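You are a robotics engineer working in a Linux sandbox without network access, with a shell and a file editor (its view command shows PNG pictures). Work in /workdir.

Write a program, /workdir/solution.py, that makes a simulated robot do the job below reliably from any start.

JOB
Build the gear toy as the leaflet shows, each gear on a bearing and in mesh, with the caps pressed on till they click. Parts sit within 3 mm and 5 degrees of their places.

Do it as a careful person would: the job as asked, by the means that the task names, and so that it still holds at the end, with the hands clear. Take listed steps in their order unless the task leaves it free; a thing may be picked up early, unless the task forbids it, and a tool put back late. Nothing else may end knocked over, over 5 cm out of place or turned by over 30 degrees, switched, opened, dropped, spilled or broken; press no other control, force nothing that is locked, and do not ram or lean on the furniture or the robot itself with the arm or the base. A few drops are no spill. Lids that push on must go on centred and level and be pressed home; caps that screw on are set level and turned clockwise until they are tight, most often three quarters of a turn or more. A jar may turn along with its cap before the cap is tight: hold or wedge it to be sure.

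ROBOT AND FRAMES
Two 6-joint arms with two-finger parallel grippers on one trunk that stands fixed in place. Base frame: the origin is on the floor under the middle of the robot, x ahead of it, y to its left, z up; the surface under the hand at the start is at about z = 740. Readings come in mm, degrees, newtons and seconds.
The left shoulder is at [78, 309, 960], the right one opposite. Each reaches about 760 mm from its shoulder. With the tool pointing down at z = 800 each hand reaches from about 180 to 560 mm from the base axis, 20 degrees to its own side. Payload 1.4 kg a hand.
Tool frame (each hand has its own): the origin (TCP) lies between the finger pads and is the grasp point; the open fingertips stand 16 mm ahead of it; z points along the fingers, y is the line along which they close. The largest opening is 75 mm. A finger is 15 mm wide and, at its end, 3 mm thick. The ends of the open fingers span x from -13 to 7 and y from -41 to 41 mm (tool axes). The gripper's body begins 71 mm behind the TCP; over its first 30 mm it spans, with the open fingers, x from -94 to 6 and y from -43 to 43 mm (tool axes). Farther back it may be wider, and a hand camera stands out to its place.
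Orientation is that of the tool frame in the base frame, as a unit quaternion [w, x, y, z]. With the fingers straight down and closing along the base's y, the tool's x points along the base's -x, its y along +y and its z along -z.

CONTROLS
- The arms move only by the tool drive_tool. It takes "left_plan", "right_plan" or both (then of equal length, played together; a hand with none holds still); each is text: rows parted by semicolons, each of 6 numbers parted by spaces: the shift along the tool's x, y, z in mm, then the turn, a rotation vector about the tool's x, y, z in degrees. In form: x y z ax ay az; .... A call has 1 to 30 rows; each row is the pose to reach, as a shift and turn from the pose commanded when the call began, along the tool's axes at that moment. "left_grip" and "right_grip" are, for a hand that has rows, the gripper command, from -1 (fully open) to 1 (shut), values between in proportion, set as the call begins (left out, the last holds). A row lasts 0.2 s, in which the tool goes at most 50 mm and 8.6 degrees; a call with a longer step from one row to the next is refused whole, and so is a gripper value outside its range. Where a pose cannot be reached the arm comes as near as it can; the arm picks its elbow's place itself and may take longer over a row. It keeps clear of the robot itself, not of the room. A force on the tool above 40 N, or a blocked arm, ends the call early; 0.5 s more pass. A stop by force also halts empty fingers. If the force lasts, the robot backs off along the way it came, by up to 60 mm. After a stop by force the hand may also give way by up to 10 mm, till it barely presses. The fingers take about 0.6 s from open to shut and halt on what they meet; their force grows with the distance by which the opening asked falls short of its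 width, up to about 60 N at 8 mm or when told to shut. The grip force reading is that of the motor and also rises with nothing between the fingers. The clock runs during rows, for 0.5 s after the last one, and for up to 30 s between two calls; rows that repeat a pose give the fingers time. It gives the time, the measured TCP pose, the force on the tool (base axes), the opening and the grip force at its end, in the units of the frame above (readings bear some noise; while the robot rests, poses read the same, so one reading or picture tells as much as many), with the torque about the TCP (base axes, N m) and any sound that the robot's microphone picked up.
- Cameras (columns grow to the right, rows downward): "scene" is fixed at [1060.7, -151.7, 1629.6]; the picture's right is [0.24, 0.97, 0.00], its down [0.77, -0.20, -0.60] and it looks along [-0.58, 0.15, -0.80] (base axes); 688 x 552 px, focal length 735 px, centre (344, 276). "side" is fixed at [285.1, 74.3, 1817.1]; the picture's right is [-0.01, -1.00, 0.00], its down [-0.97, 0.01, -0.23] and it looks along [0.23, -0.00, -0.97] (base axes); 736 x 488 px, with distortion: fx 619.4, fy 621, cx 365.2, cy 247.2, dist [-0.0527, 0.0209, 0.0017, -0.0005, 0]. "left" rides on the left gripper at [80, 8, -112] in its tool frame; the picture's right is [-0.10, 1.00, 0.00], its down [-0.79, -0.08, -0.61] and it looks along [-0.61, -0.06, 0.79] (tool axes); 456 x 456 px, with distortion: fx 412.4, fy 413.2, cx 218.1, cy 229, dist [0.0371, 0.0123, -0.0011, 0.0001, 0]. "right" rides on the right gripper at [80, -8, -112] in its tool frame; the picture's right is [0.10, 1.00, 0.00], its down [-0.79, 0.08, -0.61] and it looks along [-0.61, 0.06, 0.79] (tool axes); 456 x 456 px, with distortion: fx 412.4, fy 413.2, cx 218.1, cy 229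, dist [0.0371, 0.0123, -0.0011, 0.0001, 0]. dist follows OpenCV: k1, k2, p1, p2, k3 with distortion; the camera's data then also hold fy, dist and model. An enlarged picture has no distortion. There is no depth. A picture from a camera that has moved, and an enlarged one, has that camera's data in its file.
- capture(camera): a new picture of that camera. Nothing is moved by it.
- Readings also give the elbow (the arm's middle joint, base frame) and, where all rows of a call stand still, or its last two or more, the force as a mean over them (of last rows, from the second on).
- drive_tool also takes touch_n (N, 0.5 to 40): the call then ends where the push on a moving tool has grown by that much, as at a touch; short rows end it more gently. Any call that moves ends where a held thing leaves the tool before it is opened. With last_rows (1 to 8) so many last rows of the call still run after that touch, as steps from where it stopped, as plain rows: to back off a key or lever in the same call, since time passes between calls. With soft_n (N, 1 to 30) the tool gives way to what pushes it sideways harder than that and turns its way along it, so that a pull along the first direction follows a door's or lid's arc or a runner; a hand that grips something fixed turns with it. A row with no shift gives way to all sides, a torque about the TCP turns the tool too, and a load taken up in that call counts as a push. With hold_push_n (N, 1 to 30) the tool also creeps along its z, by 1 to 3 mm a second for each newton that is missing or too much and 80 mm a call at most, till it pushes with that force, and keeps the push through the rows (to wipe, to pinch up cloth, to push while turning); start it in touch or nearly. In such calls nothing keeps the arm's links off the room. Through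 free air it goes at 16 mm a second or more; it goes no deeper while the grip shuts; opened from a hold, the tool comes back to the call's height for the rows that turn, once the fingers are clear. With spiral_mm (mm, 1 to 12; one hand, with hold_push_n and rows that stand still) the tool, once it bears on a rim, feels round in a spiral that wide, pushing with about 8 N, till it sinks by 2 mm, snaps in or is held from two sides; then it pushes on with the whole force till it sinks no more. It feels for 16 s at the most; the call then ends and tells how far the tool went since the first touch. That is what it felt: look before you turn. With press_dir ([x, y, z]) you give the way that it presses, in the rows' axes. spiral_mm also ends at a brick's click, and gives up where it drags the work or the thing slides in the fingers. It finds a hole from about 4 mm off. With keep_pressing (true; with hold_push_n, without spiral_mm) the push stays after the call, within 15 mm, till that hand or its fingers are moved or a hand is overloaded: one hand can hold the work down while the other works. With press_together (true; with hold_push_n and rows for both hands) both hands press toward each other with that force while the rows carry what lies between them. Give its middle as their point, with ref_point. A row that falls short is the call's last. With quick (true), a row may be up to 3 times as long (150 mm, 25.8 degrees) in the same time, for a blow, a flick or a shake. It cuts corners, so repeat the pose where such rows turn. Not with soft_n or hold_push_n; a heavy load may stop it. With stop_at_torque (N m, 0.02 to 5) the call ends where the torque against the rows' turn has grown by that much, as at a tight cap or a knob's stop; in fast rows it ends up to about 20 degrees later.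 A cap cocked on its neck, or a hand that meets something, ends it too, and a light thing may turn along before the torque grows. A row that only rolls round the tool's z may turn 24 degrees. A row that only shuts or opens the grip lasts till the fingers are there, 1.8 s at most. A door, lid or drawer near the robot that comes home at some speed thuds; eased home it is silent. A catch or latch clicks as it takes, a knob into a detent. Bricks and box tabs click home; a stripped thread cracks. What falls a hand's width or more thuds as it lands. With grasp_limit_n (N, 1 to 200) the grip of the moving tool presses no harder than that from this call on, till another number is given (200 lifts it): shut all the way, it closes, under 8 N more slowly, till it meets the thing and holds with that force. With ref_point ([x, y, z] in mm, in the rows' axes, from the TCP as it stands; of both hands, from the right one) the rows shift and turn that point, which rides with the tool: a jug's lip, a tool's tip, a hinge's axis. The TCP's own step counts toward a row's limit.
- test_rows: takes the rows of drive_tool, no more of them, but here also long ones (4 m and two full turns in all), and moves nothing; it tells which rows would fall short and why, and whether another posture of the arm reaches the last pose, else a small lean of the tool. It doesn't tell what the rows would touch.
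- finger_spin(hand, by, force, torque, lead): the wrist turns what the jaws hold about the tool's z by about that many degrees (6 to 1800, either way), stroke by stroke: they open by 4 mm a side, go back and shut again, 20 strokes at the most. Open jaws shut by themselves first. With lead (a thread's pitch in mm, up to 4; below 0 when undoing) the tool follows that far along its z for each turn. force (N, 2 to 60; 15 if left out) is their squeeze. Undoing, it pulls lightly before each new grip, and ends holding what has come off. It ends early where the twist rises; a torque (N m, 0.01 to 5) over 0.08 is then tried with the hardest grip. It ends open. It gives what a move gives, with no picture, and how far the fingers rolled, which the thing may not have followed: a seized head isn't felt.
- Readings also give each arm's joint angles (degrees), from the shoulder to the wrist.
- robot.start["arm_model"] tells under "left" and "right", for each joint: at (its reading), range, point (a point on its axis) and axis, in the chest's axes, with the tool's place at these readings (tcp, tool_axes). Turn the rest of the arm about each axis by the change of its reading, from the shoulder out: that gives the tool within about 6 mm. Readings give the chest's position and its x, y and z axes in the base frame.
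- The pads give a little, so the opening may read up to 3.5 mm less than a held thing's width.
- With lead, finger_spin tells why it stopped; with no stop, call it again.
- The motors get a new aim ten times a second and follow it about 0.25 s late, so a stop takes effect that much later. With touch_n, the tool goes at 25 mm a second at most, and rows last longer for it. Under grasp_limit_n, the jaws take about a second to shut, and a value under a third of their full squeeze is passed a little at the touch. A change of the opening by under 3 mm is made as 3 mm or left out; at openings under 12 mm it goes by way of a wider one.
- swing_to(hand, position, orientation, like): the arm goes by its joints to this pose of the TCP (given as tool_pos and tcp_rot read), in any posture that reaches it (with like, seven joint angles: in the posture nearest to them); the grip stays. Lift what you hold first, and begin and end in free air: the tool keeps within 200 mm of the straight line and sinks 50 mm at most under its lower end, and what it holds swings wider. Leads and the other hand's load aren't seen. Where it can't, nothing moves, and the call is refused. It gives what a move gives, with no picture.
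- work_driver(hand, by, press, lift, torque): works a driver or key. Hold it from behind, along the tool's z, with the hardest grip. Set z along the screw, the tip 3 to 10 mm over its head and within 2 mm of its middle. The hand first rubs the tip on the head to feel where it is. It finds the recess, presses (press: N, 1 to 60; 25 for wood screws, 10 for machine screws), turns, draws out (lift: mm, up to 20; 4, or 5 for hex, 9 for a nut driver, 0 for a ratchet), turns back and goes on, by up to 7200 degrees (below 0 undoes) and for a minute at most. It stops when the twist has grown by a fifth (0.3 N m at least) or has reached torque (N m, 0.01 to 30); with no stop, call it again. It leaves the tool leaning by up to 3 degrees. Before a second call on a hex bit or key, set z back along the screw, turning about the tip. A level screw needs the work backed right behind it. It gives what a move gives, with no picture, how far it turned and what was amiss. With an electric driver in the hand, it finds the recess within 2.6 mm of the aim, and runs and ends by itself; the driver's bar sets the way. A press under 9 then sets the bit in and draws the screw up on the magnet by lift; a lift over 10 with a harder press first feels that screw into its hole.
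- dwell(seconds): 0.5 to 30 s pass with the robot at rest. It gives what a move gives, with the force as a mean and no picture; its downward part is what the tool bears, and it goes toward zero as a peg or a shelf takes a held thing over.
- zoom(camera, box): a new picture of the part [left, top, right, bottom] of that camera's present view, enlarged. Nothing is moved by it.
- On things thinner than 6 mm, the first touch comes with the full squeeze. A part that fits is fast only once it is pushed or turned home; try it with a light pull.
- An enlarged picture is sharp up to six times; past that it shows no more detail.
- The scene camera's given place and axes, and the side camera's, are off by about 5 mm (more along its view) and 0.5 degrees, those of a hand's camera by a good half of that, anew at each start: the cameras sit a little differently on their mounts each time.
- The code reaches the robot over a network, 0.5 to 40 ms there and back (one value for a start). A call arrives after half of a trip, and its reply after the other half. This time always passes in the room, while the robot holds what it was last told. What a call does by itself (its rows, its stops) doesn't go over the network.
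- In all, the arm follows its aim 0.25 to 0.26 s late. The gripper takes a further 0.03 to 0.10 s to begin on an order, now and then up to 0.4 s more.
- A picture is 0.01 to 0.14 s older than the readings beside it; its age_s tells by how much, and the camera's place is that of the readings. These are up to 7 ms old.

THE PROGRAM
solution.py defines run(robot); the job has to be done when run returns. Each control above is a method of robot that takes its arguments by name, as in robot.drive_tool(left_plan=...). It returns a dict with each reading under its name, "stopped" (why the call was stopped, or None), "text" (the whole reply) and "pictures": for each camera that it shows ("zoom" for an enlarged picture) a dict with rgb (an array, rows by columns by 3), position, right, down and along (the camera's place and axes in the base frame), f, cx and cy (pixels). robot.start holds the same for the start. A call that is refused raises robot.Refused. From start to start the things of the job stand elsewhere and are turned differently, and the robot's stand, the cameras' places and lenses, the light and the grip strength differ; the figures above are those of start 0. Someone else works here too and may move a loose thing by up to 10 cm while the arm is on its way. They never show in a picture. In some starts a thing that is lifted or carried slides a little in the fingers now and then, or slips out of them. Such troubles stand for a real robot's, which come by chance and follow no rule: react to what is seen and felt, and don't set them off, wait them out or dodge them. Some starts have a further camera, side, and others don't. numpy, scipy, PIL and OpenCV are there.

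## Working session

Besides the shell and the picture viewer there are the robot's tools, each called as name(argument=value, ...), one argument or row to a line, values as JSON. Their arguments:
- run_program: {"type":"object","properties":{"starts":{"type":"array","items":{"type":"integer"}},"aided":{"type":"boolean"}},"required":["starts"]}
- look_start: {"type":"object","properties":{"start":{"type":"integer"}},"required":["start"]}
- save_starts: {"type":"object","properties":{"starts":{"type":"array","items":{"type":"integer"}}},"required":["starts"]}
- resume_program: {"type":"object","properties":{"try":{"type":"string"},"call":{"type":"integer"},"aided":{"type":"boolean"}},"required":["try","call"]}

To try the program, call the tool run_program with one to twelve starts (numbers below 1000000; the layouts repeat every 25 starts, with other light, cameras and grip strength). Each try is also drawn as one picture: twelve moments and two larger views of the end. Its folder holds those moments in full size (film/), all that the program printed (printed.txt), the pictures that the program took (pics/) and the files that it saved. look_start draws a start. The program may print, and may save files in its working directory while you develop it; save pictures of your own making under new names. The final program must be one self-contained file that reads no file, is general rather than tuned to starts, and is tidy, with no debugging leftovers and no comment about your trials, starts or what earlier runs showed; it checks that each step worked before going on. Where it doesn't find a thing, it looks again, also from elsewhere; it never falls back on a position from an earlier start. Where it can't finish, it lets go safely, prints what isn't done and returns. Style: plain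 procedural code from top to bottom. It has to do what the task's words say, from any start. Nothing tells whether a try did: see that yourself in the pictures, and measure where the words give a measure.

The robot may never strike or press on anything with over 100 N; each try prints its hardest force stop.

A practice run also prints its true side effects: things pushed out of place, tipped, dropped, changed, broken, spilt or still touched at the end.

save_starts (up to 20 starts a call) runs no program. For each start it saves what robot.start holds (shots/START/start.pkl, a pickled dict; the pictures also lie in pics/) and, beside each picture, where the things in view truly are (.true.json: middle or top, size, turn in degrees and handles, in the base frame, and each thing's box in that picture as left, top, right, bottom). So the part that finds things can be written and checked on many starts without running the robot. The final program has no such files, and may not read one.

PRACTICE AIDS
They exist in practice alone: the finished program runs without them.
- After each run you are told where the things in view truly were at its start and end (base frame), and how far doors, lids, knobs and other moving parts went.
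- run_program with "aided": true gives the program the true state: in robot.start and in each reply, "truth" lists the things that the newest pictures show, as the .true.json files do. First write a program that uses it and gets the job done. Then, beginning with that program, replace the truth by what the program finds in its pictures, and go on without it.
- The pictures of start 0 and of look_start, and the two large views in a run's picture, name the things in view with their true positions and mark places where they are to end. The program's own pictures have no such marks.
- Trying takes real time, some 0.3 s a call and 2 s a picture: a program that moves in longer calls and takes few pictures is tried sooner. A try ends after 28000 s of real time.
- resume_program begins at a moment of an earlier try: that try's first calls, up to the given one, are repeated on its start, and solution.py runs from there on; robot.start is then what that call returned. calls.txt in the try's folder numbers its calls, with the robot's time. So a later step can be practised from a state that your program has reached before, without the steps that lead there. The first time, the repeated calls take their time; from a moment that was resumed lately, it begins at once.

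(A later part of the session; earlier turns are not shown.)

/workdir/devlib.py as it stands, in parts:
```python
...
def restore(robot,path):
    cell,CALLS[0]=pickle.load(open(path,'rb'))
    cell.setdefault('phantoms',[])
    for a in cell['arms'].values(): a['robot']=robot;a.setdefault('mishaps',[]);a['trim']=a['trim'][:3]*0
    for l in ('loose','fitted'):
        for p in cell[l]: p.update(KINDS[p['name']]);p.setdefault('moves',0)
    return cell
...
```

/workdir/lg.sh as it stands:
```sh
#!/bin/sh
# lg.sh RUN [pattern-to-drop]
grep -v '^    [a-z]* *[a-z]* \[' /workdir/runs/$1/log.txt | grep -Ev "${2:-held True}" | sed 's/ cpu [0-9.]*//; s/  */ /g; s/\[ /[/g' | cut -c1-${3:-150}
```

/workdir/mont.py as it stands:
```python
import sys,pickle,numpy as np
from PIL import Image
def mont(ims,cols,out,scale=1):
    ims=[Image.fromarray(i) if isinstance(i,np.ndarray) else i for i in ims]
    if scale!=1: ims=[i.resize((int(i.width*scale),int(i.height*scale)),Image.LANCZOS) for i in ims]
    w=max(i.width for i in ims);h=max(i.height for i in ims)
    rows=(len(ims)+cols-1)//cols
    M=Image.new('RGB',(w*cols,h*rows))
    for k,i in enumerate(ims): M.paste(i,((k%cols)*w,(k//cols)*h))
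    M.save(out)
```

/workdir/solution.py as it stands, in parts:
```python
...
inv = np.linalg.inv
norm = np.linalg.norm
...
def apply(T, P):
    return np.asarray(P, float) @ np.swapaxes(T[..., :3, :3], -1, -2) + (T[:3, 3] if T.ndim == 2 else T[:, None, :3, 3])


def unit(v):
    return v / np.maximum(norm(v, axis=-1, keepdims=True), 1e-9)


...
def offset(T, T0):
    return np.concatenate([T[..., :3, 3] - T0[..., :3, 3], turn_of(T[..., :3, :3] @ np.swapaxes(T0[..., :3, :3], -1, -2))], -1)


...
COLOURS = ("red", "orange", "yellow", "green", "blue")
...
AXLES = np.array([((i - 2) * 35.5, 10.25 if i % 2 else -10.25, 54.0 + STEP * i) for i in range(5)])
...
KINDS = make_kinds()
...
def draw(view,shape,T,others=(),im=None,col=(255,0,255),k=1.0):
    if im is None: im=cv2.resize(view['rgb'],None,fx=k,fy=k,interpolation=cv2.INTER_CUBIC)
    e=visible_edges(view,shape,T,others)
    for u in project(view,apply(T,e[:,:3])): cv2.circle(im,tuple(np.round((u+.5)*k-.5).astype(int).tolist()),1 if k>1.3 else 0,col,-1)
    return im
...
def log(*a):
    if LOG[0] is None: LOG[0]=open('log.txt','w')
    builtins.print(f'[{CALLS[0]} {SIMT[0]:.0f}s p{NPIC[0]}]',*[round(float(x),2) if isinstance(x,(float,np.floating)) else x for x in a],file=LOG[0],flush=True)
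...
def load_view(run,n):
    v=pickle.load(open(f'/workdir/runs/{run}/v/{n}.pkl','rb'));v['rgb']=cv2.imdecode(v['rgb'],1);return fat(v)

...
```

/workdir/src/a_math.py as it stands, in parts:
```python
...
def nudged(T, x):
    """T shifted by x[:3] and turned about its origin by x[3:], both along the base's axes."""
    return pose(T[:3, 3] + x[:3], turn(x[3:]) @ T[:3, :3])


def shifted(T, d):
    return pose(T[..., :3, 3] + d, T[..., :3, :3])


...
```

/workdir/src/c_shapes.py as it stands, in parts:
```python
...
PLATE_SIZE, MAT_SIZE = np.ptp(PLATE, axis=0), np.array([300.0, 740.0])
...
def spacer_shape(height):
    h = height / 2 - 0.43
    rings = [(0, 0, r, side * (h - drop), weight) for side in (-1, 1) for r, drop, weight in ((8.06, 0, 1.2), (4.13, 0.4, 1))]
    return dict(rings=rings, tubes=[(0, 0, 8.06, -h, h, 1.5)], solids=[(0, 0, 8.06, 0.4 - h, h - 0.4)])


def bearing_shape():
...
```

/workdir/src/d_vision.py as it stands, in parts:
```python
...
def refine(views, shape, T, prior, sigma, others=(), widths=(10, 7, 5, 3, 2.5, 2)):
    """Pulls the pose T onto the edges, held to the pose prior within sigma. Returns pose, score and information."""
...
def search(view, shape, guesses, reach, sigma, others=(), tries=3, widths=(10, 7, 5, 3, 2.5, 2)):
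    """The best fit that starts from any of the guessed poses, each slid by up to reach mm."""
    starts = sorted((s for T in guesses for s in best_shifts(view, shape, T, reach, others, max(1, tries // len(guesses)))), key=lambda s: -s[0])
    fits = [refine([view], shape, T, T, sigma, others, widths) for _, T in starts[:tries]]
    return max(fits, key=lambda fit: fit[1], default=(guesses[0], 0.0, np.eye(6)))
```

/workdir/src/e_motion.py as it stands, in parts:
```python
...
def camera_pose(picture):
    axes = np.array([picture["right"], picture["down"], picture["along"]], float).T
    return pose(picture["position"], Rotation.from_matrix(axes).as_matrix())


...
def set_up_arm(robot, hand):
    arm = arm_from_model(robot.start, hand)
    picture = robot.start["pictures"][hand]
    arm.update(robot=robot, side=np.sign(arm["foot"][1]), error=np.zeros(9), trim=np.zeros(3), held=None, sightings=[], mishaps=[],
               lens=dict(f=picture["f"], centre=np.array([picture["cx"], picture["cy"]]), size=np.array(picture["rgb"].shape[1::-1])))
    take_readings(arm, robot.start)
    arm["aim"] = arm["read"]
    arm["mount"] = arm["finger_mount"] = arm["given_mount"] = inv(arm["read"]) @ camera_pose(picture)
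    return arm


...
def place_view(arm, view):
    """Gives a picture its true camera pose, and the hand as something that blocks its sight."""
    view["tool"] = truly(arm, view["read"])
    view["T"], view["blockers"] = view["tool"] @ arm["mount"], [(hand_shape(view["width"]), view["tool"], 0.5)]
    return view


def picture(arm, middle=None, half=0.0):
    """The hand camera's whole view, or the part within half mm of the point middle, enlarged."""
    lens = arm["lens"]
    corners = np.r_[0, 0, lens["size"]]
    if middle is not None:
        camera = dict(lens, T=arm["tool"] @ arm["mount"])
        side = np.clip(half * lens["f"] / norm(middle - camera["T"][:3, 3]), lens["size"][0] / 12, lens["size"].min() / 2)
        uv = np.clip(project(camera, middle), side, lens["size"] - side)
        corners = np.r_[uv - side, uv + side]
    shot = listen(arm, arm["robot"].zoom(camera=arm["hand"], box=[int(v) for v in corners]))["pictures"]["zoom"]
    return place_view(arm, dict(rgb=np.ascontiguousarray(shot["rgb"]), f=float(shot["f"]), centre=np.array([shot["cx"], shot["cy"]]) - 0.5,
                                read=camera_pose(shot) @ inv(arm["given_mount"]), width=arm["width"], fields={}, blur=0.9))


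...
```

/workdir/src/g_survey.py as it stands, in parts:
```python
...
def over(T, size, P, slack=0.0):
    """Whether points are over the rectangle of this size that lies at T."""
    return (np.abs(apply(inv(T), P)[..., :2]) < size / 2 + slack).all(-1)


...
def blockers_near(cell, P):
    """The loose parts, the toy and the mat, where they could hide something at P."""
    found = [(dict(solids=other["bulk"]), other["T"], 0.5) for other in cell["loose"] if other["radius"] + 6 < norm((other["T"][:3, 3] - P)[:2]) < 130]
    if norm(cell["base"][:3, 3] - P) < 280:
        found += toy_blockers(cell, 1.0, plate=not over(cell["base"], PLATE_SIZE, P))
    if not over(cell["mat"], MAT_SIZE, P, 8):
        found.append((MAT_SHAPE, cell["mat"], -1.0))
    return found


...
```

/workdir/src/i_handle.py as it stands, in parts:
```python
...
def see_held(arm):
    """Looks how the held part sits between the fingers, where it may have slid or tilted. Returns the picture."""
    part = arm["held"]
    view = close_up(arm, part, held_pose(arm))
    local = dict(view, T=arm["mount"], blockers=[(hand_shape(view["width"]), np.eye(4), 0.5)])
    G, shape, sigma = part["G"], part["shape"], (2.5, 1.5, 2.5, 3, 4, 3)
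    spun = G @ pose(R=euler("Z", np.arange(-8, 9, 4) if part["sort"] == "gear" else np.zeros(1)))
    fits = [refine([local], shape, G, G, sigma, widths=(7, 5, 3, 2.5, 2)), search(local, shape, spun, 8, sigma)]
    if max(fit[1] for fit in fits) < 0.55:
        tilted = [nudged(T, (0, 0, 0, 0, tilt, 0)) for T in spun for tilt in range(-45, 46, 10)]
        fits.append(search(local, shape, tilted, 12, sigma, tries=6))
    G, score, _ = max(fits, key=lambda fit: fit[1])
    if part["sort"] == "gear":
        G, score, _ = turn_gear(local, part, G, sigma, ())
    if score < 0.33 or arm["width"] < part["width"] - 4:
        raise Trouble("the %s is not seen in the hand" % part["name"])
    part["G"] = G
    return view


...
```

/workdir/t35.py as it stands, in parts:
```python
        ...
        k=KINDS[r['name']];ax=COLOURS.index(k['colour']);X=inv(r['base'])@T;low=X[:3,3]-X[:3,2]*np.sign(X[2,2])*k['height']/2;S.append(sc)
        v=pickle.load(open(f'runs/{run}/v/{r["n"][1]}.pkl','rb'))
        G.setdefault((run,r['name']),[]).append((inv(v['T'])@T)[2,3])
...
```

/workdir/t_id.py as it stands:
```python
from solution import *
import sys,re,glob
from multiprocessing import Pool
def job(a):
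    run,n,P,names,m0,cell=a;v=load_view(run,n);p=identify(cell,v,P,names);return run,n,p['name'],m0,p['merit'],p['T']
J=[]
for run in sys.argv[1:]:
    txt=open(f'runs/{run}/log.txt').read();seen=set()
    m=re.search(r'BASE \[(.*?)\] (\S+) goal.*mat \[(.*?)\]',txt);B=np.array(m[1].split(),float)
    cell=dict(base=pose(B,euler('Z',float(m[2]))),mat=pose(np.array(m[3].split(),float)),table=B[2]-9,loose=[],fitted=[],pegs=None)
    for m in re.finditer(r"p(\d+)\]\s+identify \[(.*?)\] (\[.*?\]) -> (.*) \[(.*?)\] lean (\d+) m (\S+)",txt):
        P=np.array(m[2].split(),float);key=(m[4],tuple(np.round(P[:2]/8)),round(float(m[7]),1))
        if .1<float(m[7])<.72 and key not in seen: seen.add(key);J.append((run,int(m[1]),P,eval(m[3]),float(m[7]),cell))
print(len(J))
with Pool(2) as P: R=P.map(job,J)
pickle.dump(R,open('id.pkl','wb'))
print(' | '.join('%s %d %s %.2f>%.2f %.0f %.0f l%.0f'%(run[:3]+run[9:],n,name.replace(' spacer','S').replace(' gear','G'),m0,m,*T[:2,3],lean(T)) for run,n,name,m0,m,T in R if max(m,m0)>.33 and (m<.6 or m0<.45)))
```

```bash
cd /workdir; cat > t36.py <<'E'
from solution import *
R=pickle.load(open('sp.pkl','rb'))
for run,r,out in R:
    F=out[1];sc,T=max(F,key=lambda f:f[0]);v=pickle.load(open(f'runs/{run}/v/{r["n"][1]}.pkl','rb'));u=unit(r['T'][:3,3]-v['T'][:3,3])
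    D=[(f[1][:3,3]-r['T'][:3,3])@u for f in F]
    if abs((T[:3,3]-r['T'][:3,3])@u)>1.5:
        k=KINDS[r['name']];ax=COLOURS.index(k['colour']);X=inv(r['base'])@T;low=X[:3,3]-X[:3,2]*np.sign(X[2,2])*k['height']/2
        print(run,r['n'][1],r['name'],' '.join('%.1f:%.2f'%(d,f[0]) for d,f in zip(D,F)),low-AXLES[ax])
E
python3 t36.py
```

```text
033_start1 112 blue spacer -1.5:0.85 -1.5:0.85 -1.4:0.85 5.6:0.51 [ 3.  -0.2 21.6]
033_start1 114 blue spacer -0.3:0.81 -0.5:0.81 -0.2:0.81 -1.5:0.85 [2.  1.1 3.2]
033_start1 116 blue spacer -0.6:0.80 -0.9:0.79 -0.4:0.80 -1.7:0.83 [0.7 0.3 6.3]
033_start1 120 blue spacer -0.4:0.81 -0.6:0.81 -0.3:0.81 -1.6:0.84 [-0.5 -0.7  5.8]
033_start1 122 blue spacer -1.5:0.84 -1.5:0.84 -1.4:0.84 5.8:0.51 [-0.7  0.7 -5.4]
033_start9 79 yellow spacer 2.2:0.69 -1.2:0.51 2.3:0.69 4.2:0.57 [ 0.4  2.7 40.8]
033_start9 81 yellow spacer 2.5:0.72 -4.3:0.43 4.4:0.59 4.4:0.59 [0.8 2.8 3.8]
033_start9 83 yellow spacer 1.6:0.72 1.0:0.66 1.7:0.71 3.5:0.60 [ 5.   6.8 -0. ]
033_start9 85 yellow spacer 0.1:0.55 -2.9:0.52 2.1:0.59 8.8:0.38 [-0.2  2.6  3.1]
033_start9 87 yellow spacer 1.5:0.62 -0.6:0.56 1.9:0.58 2.0:0.71 [0.1 3.1 2.7]
033_start9 89 yellow spacer 2.2:0.71 -0.5:0.56 2.3:0.70 4.1:0.58 [0.9 1.9 2.4]
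033_start9 91 yellow spacer 2.2:0.71 -0.6:0.54 2.3:0.70 4.2:0.59 [ 0.5  0.9 -7.4]
033_start9 111 blue spacer -1.1:0.80 -1.3:0.79 -0.9:0.80 -1.8:0.85 [ 3.5  2.9 22.2]
035_start10 60 orange spacer 0.1:0.18 -3.1:0.16 4.2:0.19 8.1:0.21 [ 3.7 -3.6 49.1]
035_start10 64 orange spacer -0.0:0.21 -2.4:0.20 3.8:0.22 7.4:0.23 [  3.8  -2.9 -13.7]
035_start10 92 green spacer -0.3:0.30 -4.2:0.43 1.8:0.75 9.1:0.42 [0.8 0.  0.6]
035_start10 102 blue spacer -1.8:0.59 -2.1:0.59 -1.5:0.59 6.5:0.40 [ 2.3 -2.   4.1]
035_start10 108 blue spacer -0.6:0.77 -0.8:0.77 -0.2:0.78 -1.7:0.82 [ 1.5 -1.5 -0.5]
035_start10 110 blue spacer -1.6:0.80 -0.7:0.76 0.2:0.77 -1.5:0.81 [ 1.4 -1.2  2.4]
035_start11 55 orange spacer 2.0:0.73 1.9:0.73 2.1:0.73 7.5:0.41 [-1.3  1.2  5. ]
035_start11 63 yellow spacer 2.7:0.68 -0.3:0.49 2.7:0.68 4.2:0.58 [ 2.  -2.1 41.7]
035_start11 65 yellow spacer 3.4:0.74 -1.8:0.45 4.7:0.63 6.5:0.49 [1.4 4.6 5.2]
035_start11 67 yellow spacer 3.0:0.73 -2.1:0.44 3.0:0.73 6.6:0.47 [2.3 4.9 0.1]
035_start11 69 yellow spacer 3.6:0.72 1.2:0.45 3.6:0.72 5.0:0.61 [2.5 4.3 2.9]
035_start11 71 yellow spacer 3.6:0.71 -0.0:0.45 3.7:0.70 6.6:0.48 [1.4 4.2 3.1]
035_start11 73 yellow spacer 3.1:0.73 1.1:0.54 3.2:0.72 4.6:0.62 [ 1.8  4.1 -0. ]
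035_start11 75 yellow spacer 3.2:0.71 2.3:0.71 3.3:0.71 5.9:0.48 [1.6 4.2 2.8]
035_start11 77 yellow spacer 3.3:0.72 -2.8:0.43 3.3:0.72 4.9:0.62 [2.1 3.9 0. ]
035_start11 79 yellow spacer 3.5:0.72 -1.1:0.46 4.9:0.61 7.2:0.47 [0.9 4.3 3.5]
035_start11 81 yellow spacer 2.8:0.72 -6.7:0.40 5.1:0.44 6.5:0.48 [1.2 4.2 0.1]
035_start11 83 yellow spacer 3.4:0.72 -2.9:0.31 3.4:0.71 4.8:0.61 [0.3 2.8 4.6]
035_start11 85 yellow spacer 3.1:0.72 -4.7:0.43 3.1:0.71 6.7:0.49 [-0.1  3.4  0. ]
035_start11 87 yellow spacer 3.3:0.70 -4.4:0.31 3.3:0.70 4.7:0.61 [1.7 2.9 2.2]
035_start11 89 yellow spacer 3.0:0.74 -5.0:0.42 3.1:0.73 6.4:0.48 [1.6 3.1 0.1]
035_start11 91 yellow spacer 3.4:0.72 1.0:0.52 3.4:0.71 4.9:0.61 [1.8 1.8 0.4]
035_start11 93 yellow spacer 3.2:0.72 -2.5:0.43 3.2:0.72 6.4:0.48 [2.6 3.1 0.2]
035_start11 95 yellow spacer 3.3:0.71 -4.8:0.32 3.3:0.71 4.8:0.61 [2.1 3.5 1.6]
035_start11 125 blue spacer -1.7:0.84 -1.8:0.84 -1.6:0.84 6.5:0.46 [-0.   0.2 -6. ]
035_start3 58 orange spacer -2.4:0.72 -2.6:0.72 -2.2:0.72 -1.2:0.70 [-0.7 -2.2 53.9]
035_start3 62 orange spacer -3.0:0.57 -2.4:0.44 5.7:0.39 8.3:0.39 [-2.5 -2.2  4.1]
035_start3 64 orange spacer -2.1:0.67 -3.1:0.59 -0.5:0.50 7.2:0.38 [-1.2 -0.9 -6.9]
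035_start3 94 blue spacer -1.9:0.87 -2.0:0.87 -1.8:0.87 5.9:0.50 [-1.1 -1.7 21. ]
035_start3 96 blue spacer -2.0:0.87 -2.1:0.87 -2.0:0.87 6.0:0.49 [ 0.9 -1.   3.6]
035_start3 98 blue spacer -1.6:0.88 -1.6:0.88 -1.5:0.88 6.2:0.52 [-0.3  0.4 -7.7]
035_start4 61 orange spacer -1.9:0.77 -2.0:0.77 -1.8:0.77 5.3:0.48 [-3.4 -4.2 54.1]
035_start4 63 orange spacer -2.7:0.58 -3.3:0.57 4.4:0.38 8.6:0.38 [-3.2 -3.1  4.4]
035_start4 65 orange spacer -3.1:0.59 -7.4:0.31 4.7:0.38 8.4:0.39 [-4.1 -2.1  1.7]
035_start4 67 orange spacer -1.7:0.76 -2.0:0.73 5.0:0.38 8.8:0.39 [-1.8 -0.6  4.1]
035_start4 69 orange spacer -0.7:0.15 -4.2:0.15 5.4:0.37 8.9:0.37 [  3.4   3.7 -10.6]
035_start4 108 blue spacer -0.6:0.78 -0.7:0.78 -1.7:0.82 5.8:0.59 [-3.5 -1.9 23.8]
035_start6 65 orange spacer -2.5:0.66 -2.6:0.66 5.5:0.41 7.7:0.41 [ 0.7 -3.8 54.3]
035_start6 67 orange spacer -2.8:0.63 -2.9:0.62 5.3:0.39 7.2:0.38 [-3.  -1.1  3.5]
035_start6 69 orange spacer -3.0:0.63 -3.1:0.62 5.1:0.40 7.4:0.38 [-1.6 -0.8 -4.9]
035_start6 81 yellow spacer -0.8:0.19 -8.0:0.44 5.9:0.41 6.8:0.42 [-6.  -1.6 11.2]
035_start6 83 yellow spacer -0.3:0.14 -6.7:0.40 4.0:0.18 6.9:0.43 [ 2.6  3.5 -4.1]
035_start6 85 yellow spacer -0.4:0.20 -8.1:0.42 5.6:0.40 7.1:0.42 [4.9 3.9 0.6]
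035_start6 113 blue spacer -1.9:0.81 -1.9:0.81 -1.8:0.81 5.6:0.50 [ 1.6 -3.3 24.9]
035_start6 117 blue spacer -1.6:0.84 -1.7:0.85 -1.5:0.84 5.0:0.51 [-0.2  0.5 -7.1]
035_start7 107 blue spacer -1.9:0.87 -2.3:0.69 -1.6:0.88 4.9:0.50 [ 1.7  1.7 21. ]
035_start8 69 orange spacer 1.5:0.23 -1.8:0.43 7.5:0.44 7.7:0.45 [ 2.4 -5.5  0.2]
035_start8 99 green spacer -1.7:0.87 -1.7:0.88 -1.6:0.87 -0.0:0.61 [1.5 2.6 6.2]
035_start8 101 green spacer -2.1:0.87 -2.1:0.87 -2.1:0.86 1.1:0.60 [-0.1  2.2  5.3]
035_start8 103 green spacer -2.1:0.87 -2.1:0.87 -2.0:0.87 1.2:0.62 [0.5 2.4 5.5]
035_start8 105 green spacer -2.0:0.88 -1.3:0.78 -2.0:0.87 -0.1:0.73 [-0.4  3.   5.3]
035_start8 107 green spacer -1.9:0.86 -1.3:0.76 -1.9:0.85 1.6:0.65 [1.7 0.1 5.6]
035_start8 111 green spacer -1.8:0.86 -1.1:0.77 -1.7:0.86 1.7:0.57 [0.4 2.4 4.2]
035_start8 115 green spacer -1.9:0.84 -2.0:0.85 -0.7:0.74 6.5:0.43 [1.7 1.6 4.1]
035_start8 117 green spacer -1.7:0.87 -0.9:0.77 -1.3:0.84 1.6:0.60 [1.5 1.1 5.6]
035_start8 137 blue spacer -1.8:0.90 -0.9:0.84 -1.7:0.90 2.7:0.65 [1.2 3.1 3.2]
035_start8 141 blue spacer -1.8:0.90 -0.7:0.83 -1.7:0.89 3.0:0.66 [ 0.3 -0.1 -4.1]
```

```bash
cd /workdir; cat > t37.py <<'E'
from solution import *
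from mont import mont
ims=[]
for run,n in (('035_start10',60),('035_start10',64),('035_start4',69),('035_start6',81),('035_start8',69),('035_start10',92)):
    r=[r for r in pickle.load(open(f'runs/{run}/recs.pkl','rb')) if r['n'][1]==n][0];v=load_view(run,n);v0=load_view(run,n-1)
    print(run,n,offset(v['tool'],v0['tool']))
    ims.append(cv2.resize(draw(v,KINDS[r['name']]['shape'],r['T'],k=1.4),(450,450)))
mont(ims,3,'m1.png')
E
python3 t37.py; ./lg.sh 035_start10 | sed -n '/p5[5-9]\]/p;/p6[0-7]\]/p'; ./lg.sh 035_start6 | sed -n '/p7[7-9]\]/p;/p8[0-9]\]/p'
```

```text
035_start10 60 [ 0. -0.  0. -0. -0.  0.]
035_start10 64 [ 0.  0. -0.  0.  0.  0.]
035_start4 69 [-0. -0. -0.  0.  0. -0.]
035_start6 81 [-0.   0.  -0.2  0.   0.   0. ]
035_start8 69 [-0.   0.   0.1  0.   0.   0. ]
035_start10 92 [-0.1  0.  -0.2 -0.   0.   0. ]
[141 173s p55] identify [320. 0.6 748.1] ['orange spacer'] -> orange spacer [318.6 2. 746.6] lean 1 m 0.95
[141 173s p55] PLAN orange spacer [318.6 2. 746.6] lean 1 m 0.95 left [317. 3.9 760.2] yaw -53 pitch 15 goal seat
[146 184s p56] look 0.96 from plan [4.5 -10.2 -2.5] lean 1 
[146 184s p56] picked False orange spacer [323.1 -8.3 746.6] lean 1 m 0.96 w 27.6 G [0. 0. 0.]
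[146 184s p56] PLAN orange spacer [323.1 -8.3 746.6] lean 1 m 0.96 left [321.6 -6.2 760.2] yaw -53 pitch 15 goal seat
[150 186s p57] look 0.96 from plan [-2.1 -1.3 -2. ] lean 1 
[156 192s p58] picked True orange spacer [321. -9.6 746.6] lean 1 m 0.96 w 14.6 G [0.6 -0. 13.6]
[160 198s p60] sight [-1.9 -1.1 102.1] tilt 1 F [-3.4 2. -0.8] G [0.7 0. 13.4] sc 0.73 0.83
[164 202s p62] sight [-0.9 -0.1 49.7] tilt 0 F [-3.6 1.4 -0.2] G [0.8 -0. 13.3] sc 0.76 0.75
[167 204s p64] sight [-1.2 -0.3 38.9] tilt 0 F [-1. 0. 0.7] G [0.9 -0. 13.1] sc 0.74 0.75
[172 208s p64] press 38.87 -> -1.03 Fz 0 1 0 0 1 end [-2.5 0.7 1. ]
[176 210s p66] SEAT orange spacer rise 0.08 felt -1.03 spin -0.0 sc 0.71 0.96 base [479.8 2.7 749.3] -81
[176 210s p66] CHECKPOINT 1 real 344
[176 210s p66] PLAN yellow spacer [673.1 -66.2 761. ] lean 0 m 0.98 right [666.6 -68.9 771.2] yaw 23 pitch 45 goal (0, 180)
[181 226s p67] look 0.87 from plan [0.6 2. -3.8] lean 1 
[220 256s p77] picked True yellow spacer [319.2 -6.2 751.5] lean 1 m 0.94 w 14.8 G [-1.2 0.2 11.9]
[223 259s p79] sight [2.2 3. 102.4] tilt 0 F [-4.9 3.9 -1.5] G [-1.2 0.1 11.9] sc 0.76 0.80
[227 261s p81] sight [-0.4 1.8 65.3] tilt 0 F [-4.4 2.4 -0.4] G [-1.1 0.2 11.7] sc 0.77 0.76
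[232 264s p83] sight [-1.3 0.7 59.2] tilt 0 F [4.5 -3.5 0.8] G [-1.1 0.2 11.7] sc 0.70 0.75
[237 266s p85] sight [0.5 1.1 63.6] tilt 1 F [-2.7 1.9 -1.3] G [-1.1 0.2 11.7] sc 0.72 0.75
[240 268s p87] sight [0.4 0.6 52. ] tilt 0 F [0.8 -0.4 1. ] G [-1.1 0.2 11.7] sc 0.71 0.76
[248 275s p87] press 52.03 -> 0.33 Fz 0 1 1 1 1 0 3 1 end [2.8 -1.6 1.1]
[252 277s p89] SEAT yellow spacer rise 0.08 felt 0.33 spin 0.0 sc 0.73 0.96 base [495.2 8.7 750. ] -69
[252 277s p89] CHECKPOINT 2 real 454
[252 277s p89] PLAN green spacer [508.9 -347. 766. ] lean 1 m 0.96 right [506.4 -346.6 782.8] yaw -7 pitch 15 goal (0, 180)
```

View /workdir/m1.png

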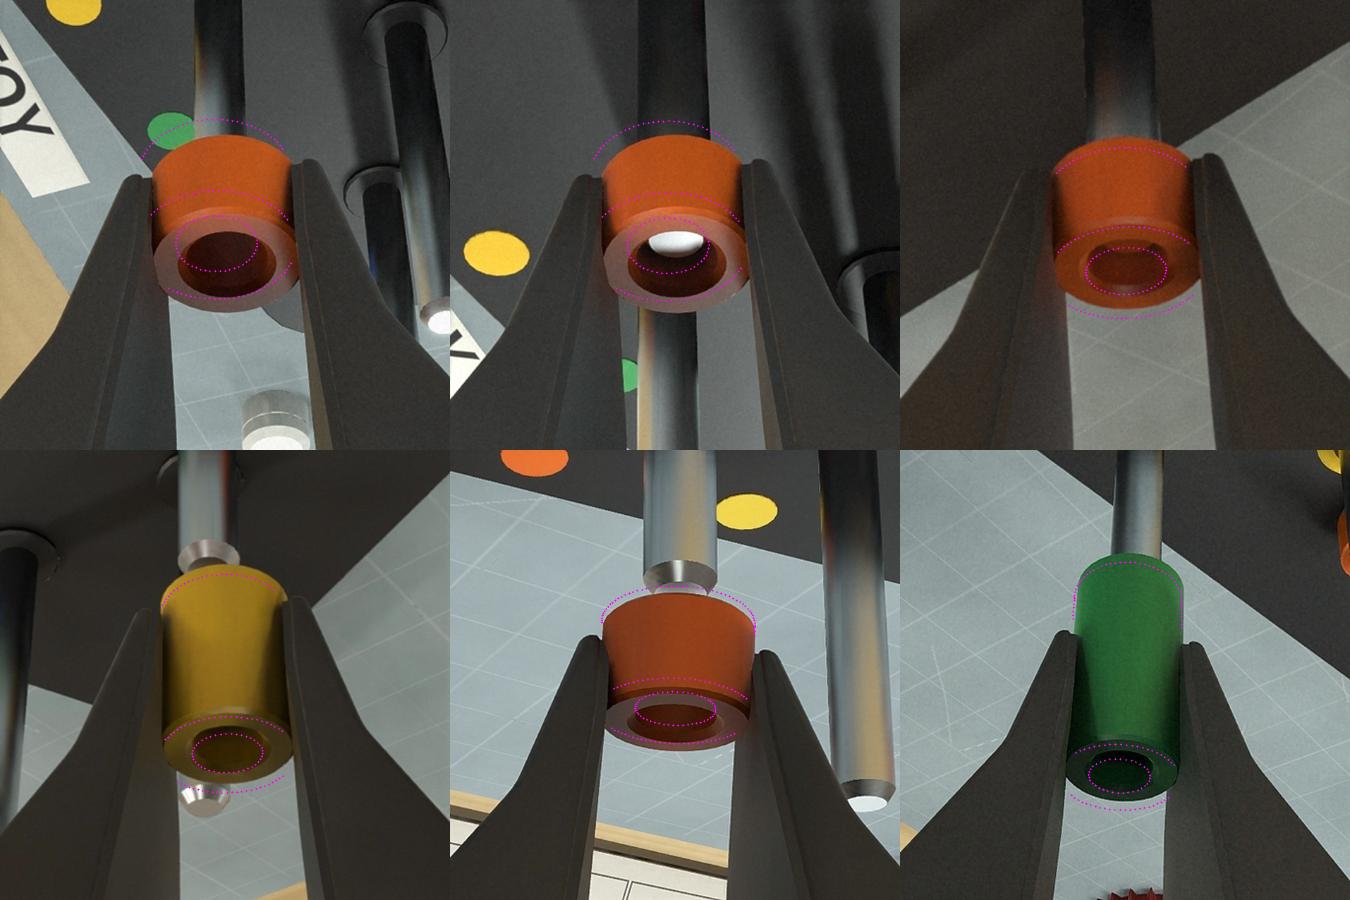

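```bash
cd /workdir; cat > t38.py <<'E'
from solution import *
import glob,re
D=[]
for run in sorted(glob.glob('runs/035_*')):
    run=run[5:];txt=open(f'runs/{run}/log.txt').read()
    Gs={int(m[1]):np.array(m[2].split(),float) for m in re.finditer(r'p(\d+)\]\s+sight .*G \[(.*?)\]',txt)}
    for r in pickle.load(open(f'runs/{run}/recs.pkl','rb')):
        if r['kind']=='sight':
            v=pickle.load(open(f'runs/{run}/v/{r["n"][1]}.pkl','rb'));v0=pickle.load(open(f'runs/{run}/v/{r["n"][0]}.pkl','rb'))
            D.append((run,r['n'][1],apply(v['tool'],Gs[r['n'][1]])-r['T'][:3,3],offset(v['tool'],v0['tool'])[:3]))
A=np.array([d[2] for d in D]);B=np.array([d[3] for d in D]);print(len(A),np.percentile(norm(A,axis=1),[25,50,75,90,95,99,100]),np.percentile(norm(A[:,:2],axis=1),[25,50,75,90,95,99,100]),np.percentile(norm(B,axis=1),[50,90,99,100]))
for d in D:
    if norm(d[2])>1.5: print(*d)
E
python3 t38.py | head -50; sed -n 158,167p runs/035_start10/calls.txt | cut -c1-200
```

```text
569 [0.5 0.7 0.9 1.2 1.4 1.7 2.1] [0.4 0.6 0.8 1.1 1.3 1.7 2.1] [0.  0.2 0.3 0.5]
035_start10 60 [ 0.4 -2.   0.4] [ 0. -0.  0.]
035_start10 62 [ 0.1 -1.8 -0.6] [ 0.1  0.  -0.2]
035_start10 64 [ 0.3 -1.7  0.3] [ 0.  0. -0.]
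035_start10 102 [-0.5 -1.  -1.1] [-0.2 -0.1 -0.3]
035_start10 200 [ 0.6 -1.7  1. ] [-0.  -0.3  0.2]
035_start11 234 [-1.5  0.7 -0.3] [-0.1 -0.   0. ]
035_start11 236 [-1.5  0.7  0.2] [0. 0. 0.]
035_start3 58 [-1.4  0.6  0.7] [-0.1  0.   0.1]
035_start3 60 [-1.5  0.3 -0.2] [-0.1  0.1 -0.2]
035_start3 64 [-1.5  0.4  0.1] [-0. -0. -0.]
035_start3 184 [-1.7  0.1  0. ] [ 0.  -0.1  0.1]
035_start3 186 [-1.6  0.3 -0.1] [-0. -0. -0.]
035_start3 188 [-1.5  0.3  0.2] [-0.  0. -0.]
035_start3 190 [-1.8  0.4 -0. ] [0. 0. 0.]
035_start6 208 [-1.3  1.  -0.4] [-0.  -0.1 -0. ]
035_start6 210 [-0.9  0.9 -0.8] [-0.  0. -0.]
035_start6 224 [-1.   0.9 -0.7] [0. 0. 0.]
035_start6 286 [-0.9  1.1 -0.7] [-0.   0.1 -0.2]
158 198.5 s drive_tool
159 198.6 s zoom
160 198.6 s zoom
161 201.3 s drive_tool
162 202.2 s drive_tool
163 202.2 s zoom
164 202.3 s zoom
165 203.6 s drive_tool
166 203.6 s zoom
167 203.6 s zoom
```

```bash
cd /workdir; cat > t38.py <<'E'
from solution import *
import glob,re
for run in sorted(glob.glob('runs/035_*'))[1:6]:
    D={}
    run=run[5:];txt=open(f'runs/{run}/log.txt').read()
    Gs={int(m[1]):np.array(m[2].split(),float) for m in re.finditer(r'p(\d+)\]\s+sight .*G \[(.*?)\]',txt)}
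    for r in pickle.load(open(f'runs/{run}/recs.pkl','rb')):
        if r['kind']=='sight':
            v=pickle.load(open(f'runs/{run}/v/{r["n"][1]}.pkl','rb'))
            D.setdefault(v['hand'],[]).append((r['n'][1],Gs[r['n'][1]]-apply(inv(v['tool']),r['T'][:3,3])))
    for h,d in D.items():
        A=np.array([x[1] for x in d]);print(run,h,len(A),A.mean(0),A.std(0).round(2).tolist())
    if run.endswith('10'):
        for h,d in D.items(): print(h,*[f'{n}{x}' for n,x in d])
E
python3 t38.py | sed 's/  */ /g'; cat start0/pics/000_left.json; ls runs/035_start10 runs/035_start10/pics | head -50
```

```text
035_start10 left 24 [-0.8 0. 0.1] [0.47, 0.32, 0.26]
035_start10 right 48 [ 0.4 -0.1 0.3] [0.27, 0.2, 0.2]
left 60[-1.9 0.8 0.1] 62[-1.5 0.5 1. ] 64[-1.7 0.7 0.1] 172[-0.8 -0.1 -0. ] 174[-0.6 -0. -0. ] 176[-0.6 -0. -0. ] 178[-0.3 -0. 0. ] 180[-0.6 -0.2 0. ] 182[-0.7 -0. 0.1] 184[-0.4 0.3 0.1] 190[-0.7 -0.3 -0.2] 192[-0.3 -0. -0.1] 194[-0.6 -0.4 -0.1] 200[-2. -0.4 -0.1] 202[-0.5 0.4 0.7] 204[-1. -0. 0.2] 206[-0.9 0.1 0. ] 212[-0.8 -0.4 -0.1] 214[-0.4 -0. 0. ] 216[-0.7 -0.1 -0.1] 218[-0.7 0.1 0.1] 249[-0.9 -0.1 0.1] 251[-0.6 -0.1 -0.1] 253[-0.6 0.3 -0.2]
right 73[ 0.1 -0. 0.3] 75[0.4 0.3 0.3] 77[ 0.3 -0.2 0.4] 79[ 0.2 -0. 0.2] 81[ 0.7 -0.2 0.3] 90[ 0.5 -0.2 0.1] 92[1. 0.2 1. ] 94[ 0.4 -0.2 0.5] 100[ 0.4 -0.1 0.2] 102[ 1.4 -0.3 0.6] 104[0.6 0.1 0.4] 106[ 0.5 -0.1 0.2] 108[ 0.3 -0.1 0.1] 110[ 0.1 -0.1 0.2] 112[ 0.4 -0.5 0.4] 118[ 0.3 -0. 0. ] 120[ 0.2 -0.2 0.1] 122[0.7 0.2 0.4] 124[ 0.1 -0.3 0.4] 132[ 0.5 -0.4 0.2] 134[ 0.2 -0.3 0.1] 136[0.3 0. 0.1] 142[ 0. -0.1 0.5] 144[0.5 0.2 0.3] 146[ 0.5 -0.3 0.1] 152[ 0.5 -0.2 0.3] 154[0.3 0.2 0.1] 156[0.3 0.2 0.3] 162[ 0.5 -0.3 0.4] 164[0.2 0. 0.2] 166[0.4 0.1 0.2] 227[0.2 0.1 0.5] 229[0.3 0. 0.3] 231[ 0.4 -0.2 -0. ] 233[ 0.4 -0.2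 0.2] 239[ 0.6 0.1 -0. ] 241[ 1. -0.5 0.5] 243[ 0.3 0. -0.1] 259[ 0.3 -0.1 0. ] 261[0.3 0.3 0.1] 263[0.3 0.1 0.4] 265[ 0.2 -0.2 0.3] 271[ 0.7 -0.2 0.4] 273[ 0.6 -0.2 0.1] 275[ 1. -0.6 0.3] 281[ 0.6 -0. 0.1] 283[ 0.8 -0.1 0.7] 285[ 0.3 -0.1 0.1]
035_start11 right 74 [-0.1 0.3 -0.2] [0.31, 0.34, 0.18]
035_start11 left 19 [ 0.7 -0.2 -0.5] [0.38, 0.36, 0.3]
035_start12 left 32 [-0.5 0. -0.1] [0.23, 0.24, 0.14]
035_start12 right 43 [ 0.2 -0.6 0.5] [0.25, 0.18, 0.19]
035_start3 left 26 [ 0.8 -0.8 -0.4] [0.2, 0.37, 0.25]
035_start3 right 42 [-0.2 0.5 -0.3] [0.21, 0.27, 0.17]
035_start4 left 20 [ 0.9 0.1 -0.1] [0.23, 0.14, 0.24]
035_start4 right 50 [-0. 0.1 0. ] [0.18, 0.22, 0.14]
{"position": [199.8, 440.1, 1105.3], "right": [0.0945, 0.9955, 0.0082], "down": [0.7899, -0.0799, 0.608], "along": [0.606, -0.051, -0.7939], "f": 412.4, "cx": 218.1, "cy": 229.0, "fy": 413.2, "dist": [0.0371, 0.0123, -0.0011, 0.0001, 0], "model": "radial", "age_s": 0.037}runs/035_start10:
calls.txt
cp_0.pkl
cp_1.pkl
cp_10.pkl
cp_11.pkl
cp_12.pkl
cp_13.pkl
cp_14.pkl
cp_15.pkl
cp_16.pkl
cp_17.pkl
cp_18.pkl
cp_19.pkl
cp_2.pkl
cp_3.pkl
cp_4.pkl
cp_5.pkl
cp_6.pkl
cp_7.pkl
cp_8.pkl
cp_9.pkl
film
film.png
fits.pkl
log.txt
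pics
printed.txt
recs.pkl
solution.py
v

runs/035_start10/pics:
000_left.json
000_left.png
000_right.json
000_right.png
000_scene.json
000_scene.png
000_side.json
000_side.png
003_zoom.json
003_zoom.png
007_zoom.json
007_zoom.png
011_zoom.json
011_zoom.png
014_zoom.json
014_zoom.png
018_zoom.json
```

```bash
cd /workdir; python3 - <<'E'
import re
def sub(f,a,b):
    s=open(f).read();assert s.count(a)==1,(f,a,s.count(a));open(f,'w').write(s.replace(a,b))
sub('src/c_shapes.py','''    h = height / 2 - 0.43
    rings = [(0, 0, r, side * (h - drop), weight) for side in (-1, 1) for r, drop, weight in ((8.06, 0, 1.2), (4.13, 0.4, 1))]
    return dict(rings=rings, tubes=[(0, 0, 8.06, -h, h, 1.5)], solids=[(0, 0, 8.06, 0.4 - h, h - 0.4)])
''','''    h = height / 2
    rings = [(0, 0, r, side * (h - drop), weight) for side in (-1, 1)
             for r, drop, weight in ((8, 0.45, 1.2), (7.6, 0, 0.8), (5, 0, 1), (4.1, 0.9, 0.4))]
    return dict(rings=rings, tubes=[(0, 0, 8, 0.45 - h, h - 0.45, 2)], solids=[(0, 0, 8, 0.8 - h, h - 0.8)])
''')
sub('src/i_handle.py','''    fits = [refine([local], shape, G, G, sigma, widths=(7, 5, 3, 2.5, 2)), search(local, shape, spun, 8, sigma)]
''','''    depths = [shifted(G, farther * unit(G[:3, 3] - arm["mount"][:3, 3])) for farther in (0, -3, 3)]
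    fits = [refine([local], shape, T, T, sigma, widths=(7, 5, 3, 2.5, 2)) for T in depths] + [search(local, shape, spun, 8, sigma)]
''')
sub('src/e_motion.py','''    """The hand camera's whole view, or the part within half mm of the point middle, enlarged."""''','''    """The hand camera's whole view, or the part within half mm of the point middle, enlarged.

    The camera's given place is the freshest reading of the tool's pose; the offset between the two is kept as a running mean."""''')
sub('src/e_motion.py','''    return place_view(arm, dict(rgb=np.ascontiguousarray(shot["rgb"]), f=float(shot["f"]), centre=np.array([shot["cx"], shot["cy"]]) - 0.5,
                                read=camera_pose(shot) @ inv(arm["given_mount"]), width=arm["width"], fields={}, blur=0.9))
''','''    arm["shots"] += 1
    change = np.clip(offset(inv(arm["read"]) @ camera_pose(shot), arm["given_mount"]), -1.5, 1.5)
    arm["given_mount"] = nudged(arm["given_mount"], change / min(arm["shots"], 20))
    view = place_view(arm, dict(rgb=np.ascontiguousarray(shot["rgb"]), f=float(shot["f"]), centre=np.array([shot["cx"], shot["cy"]]) - 0.5,
                                read=camera_pose(shot) @ inv(arm["given_mount"]), width=arm["width"], fields={}, blur=0.9))
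    arm["read"], arm["tool"] = view["read"], view["tool"]
    return view
''')
sub('src/e_motion.py','held=None, sightings=[], mishaps=[],','held=None, shots=1, sightings=[], mishaps=[],')
sub('src/g_survey.py','''    if not over(cell["mat"], MAT_SIZE, P, 8):''','''    if not over(cell["mat"], MAT_SIZE, P, -5):''')
sub('devlib.py',"a.setdefault('mishaps',[]);","a.setdefault('mishaps',[]);a.setdefault('shots',3);")
E
./build.sh devlib.py full.py; time python3 t_id.py 035_start4 035_start0 035_start6 035_start10
```

```text
40
0354 286 cap 0.29>0.35 545 -350 l81 | 0354 288 cap 0.34>0.34 552 -304 l175 | 0354 289 cap 0.35>0.35 553 -394 l6 | 0354 297 cap 0.35>0.34 539 -263 l5 | 0350 25 greenS 0.31>0.35 529 -602 l91 | 0350 48 blueS 0.39>0.39 416 274 l2 | 0350 76 cap 0.33>0.42 393 -44 l85 | 0350 80 cap 0.44>0.31 391 -41 l90 | 0350 84 cap 0.45>0.43 393 -44 l84 | 0350 104 cap 0.45>0.43 392 -44 l85 | 0356 49 greenS 0.38>0.31 531 344 l91 | 03510 31 cap 0.28>0.39 547 -638 l87
real	0m6.463s
user	0m11.994s
sys	0m0.162s
```

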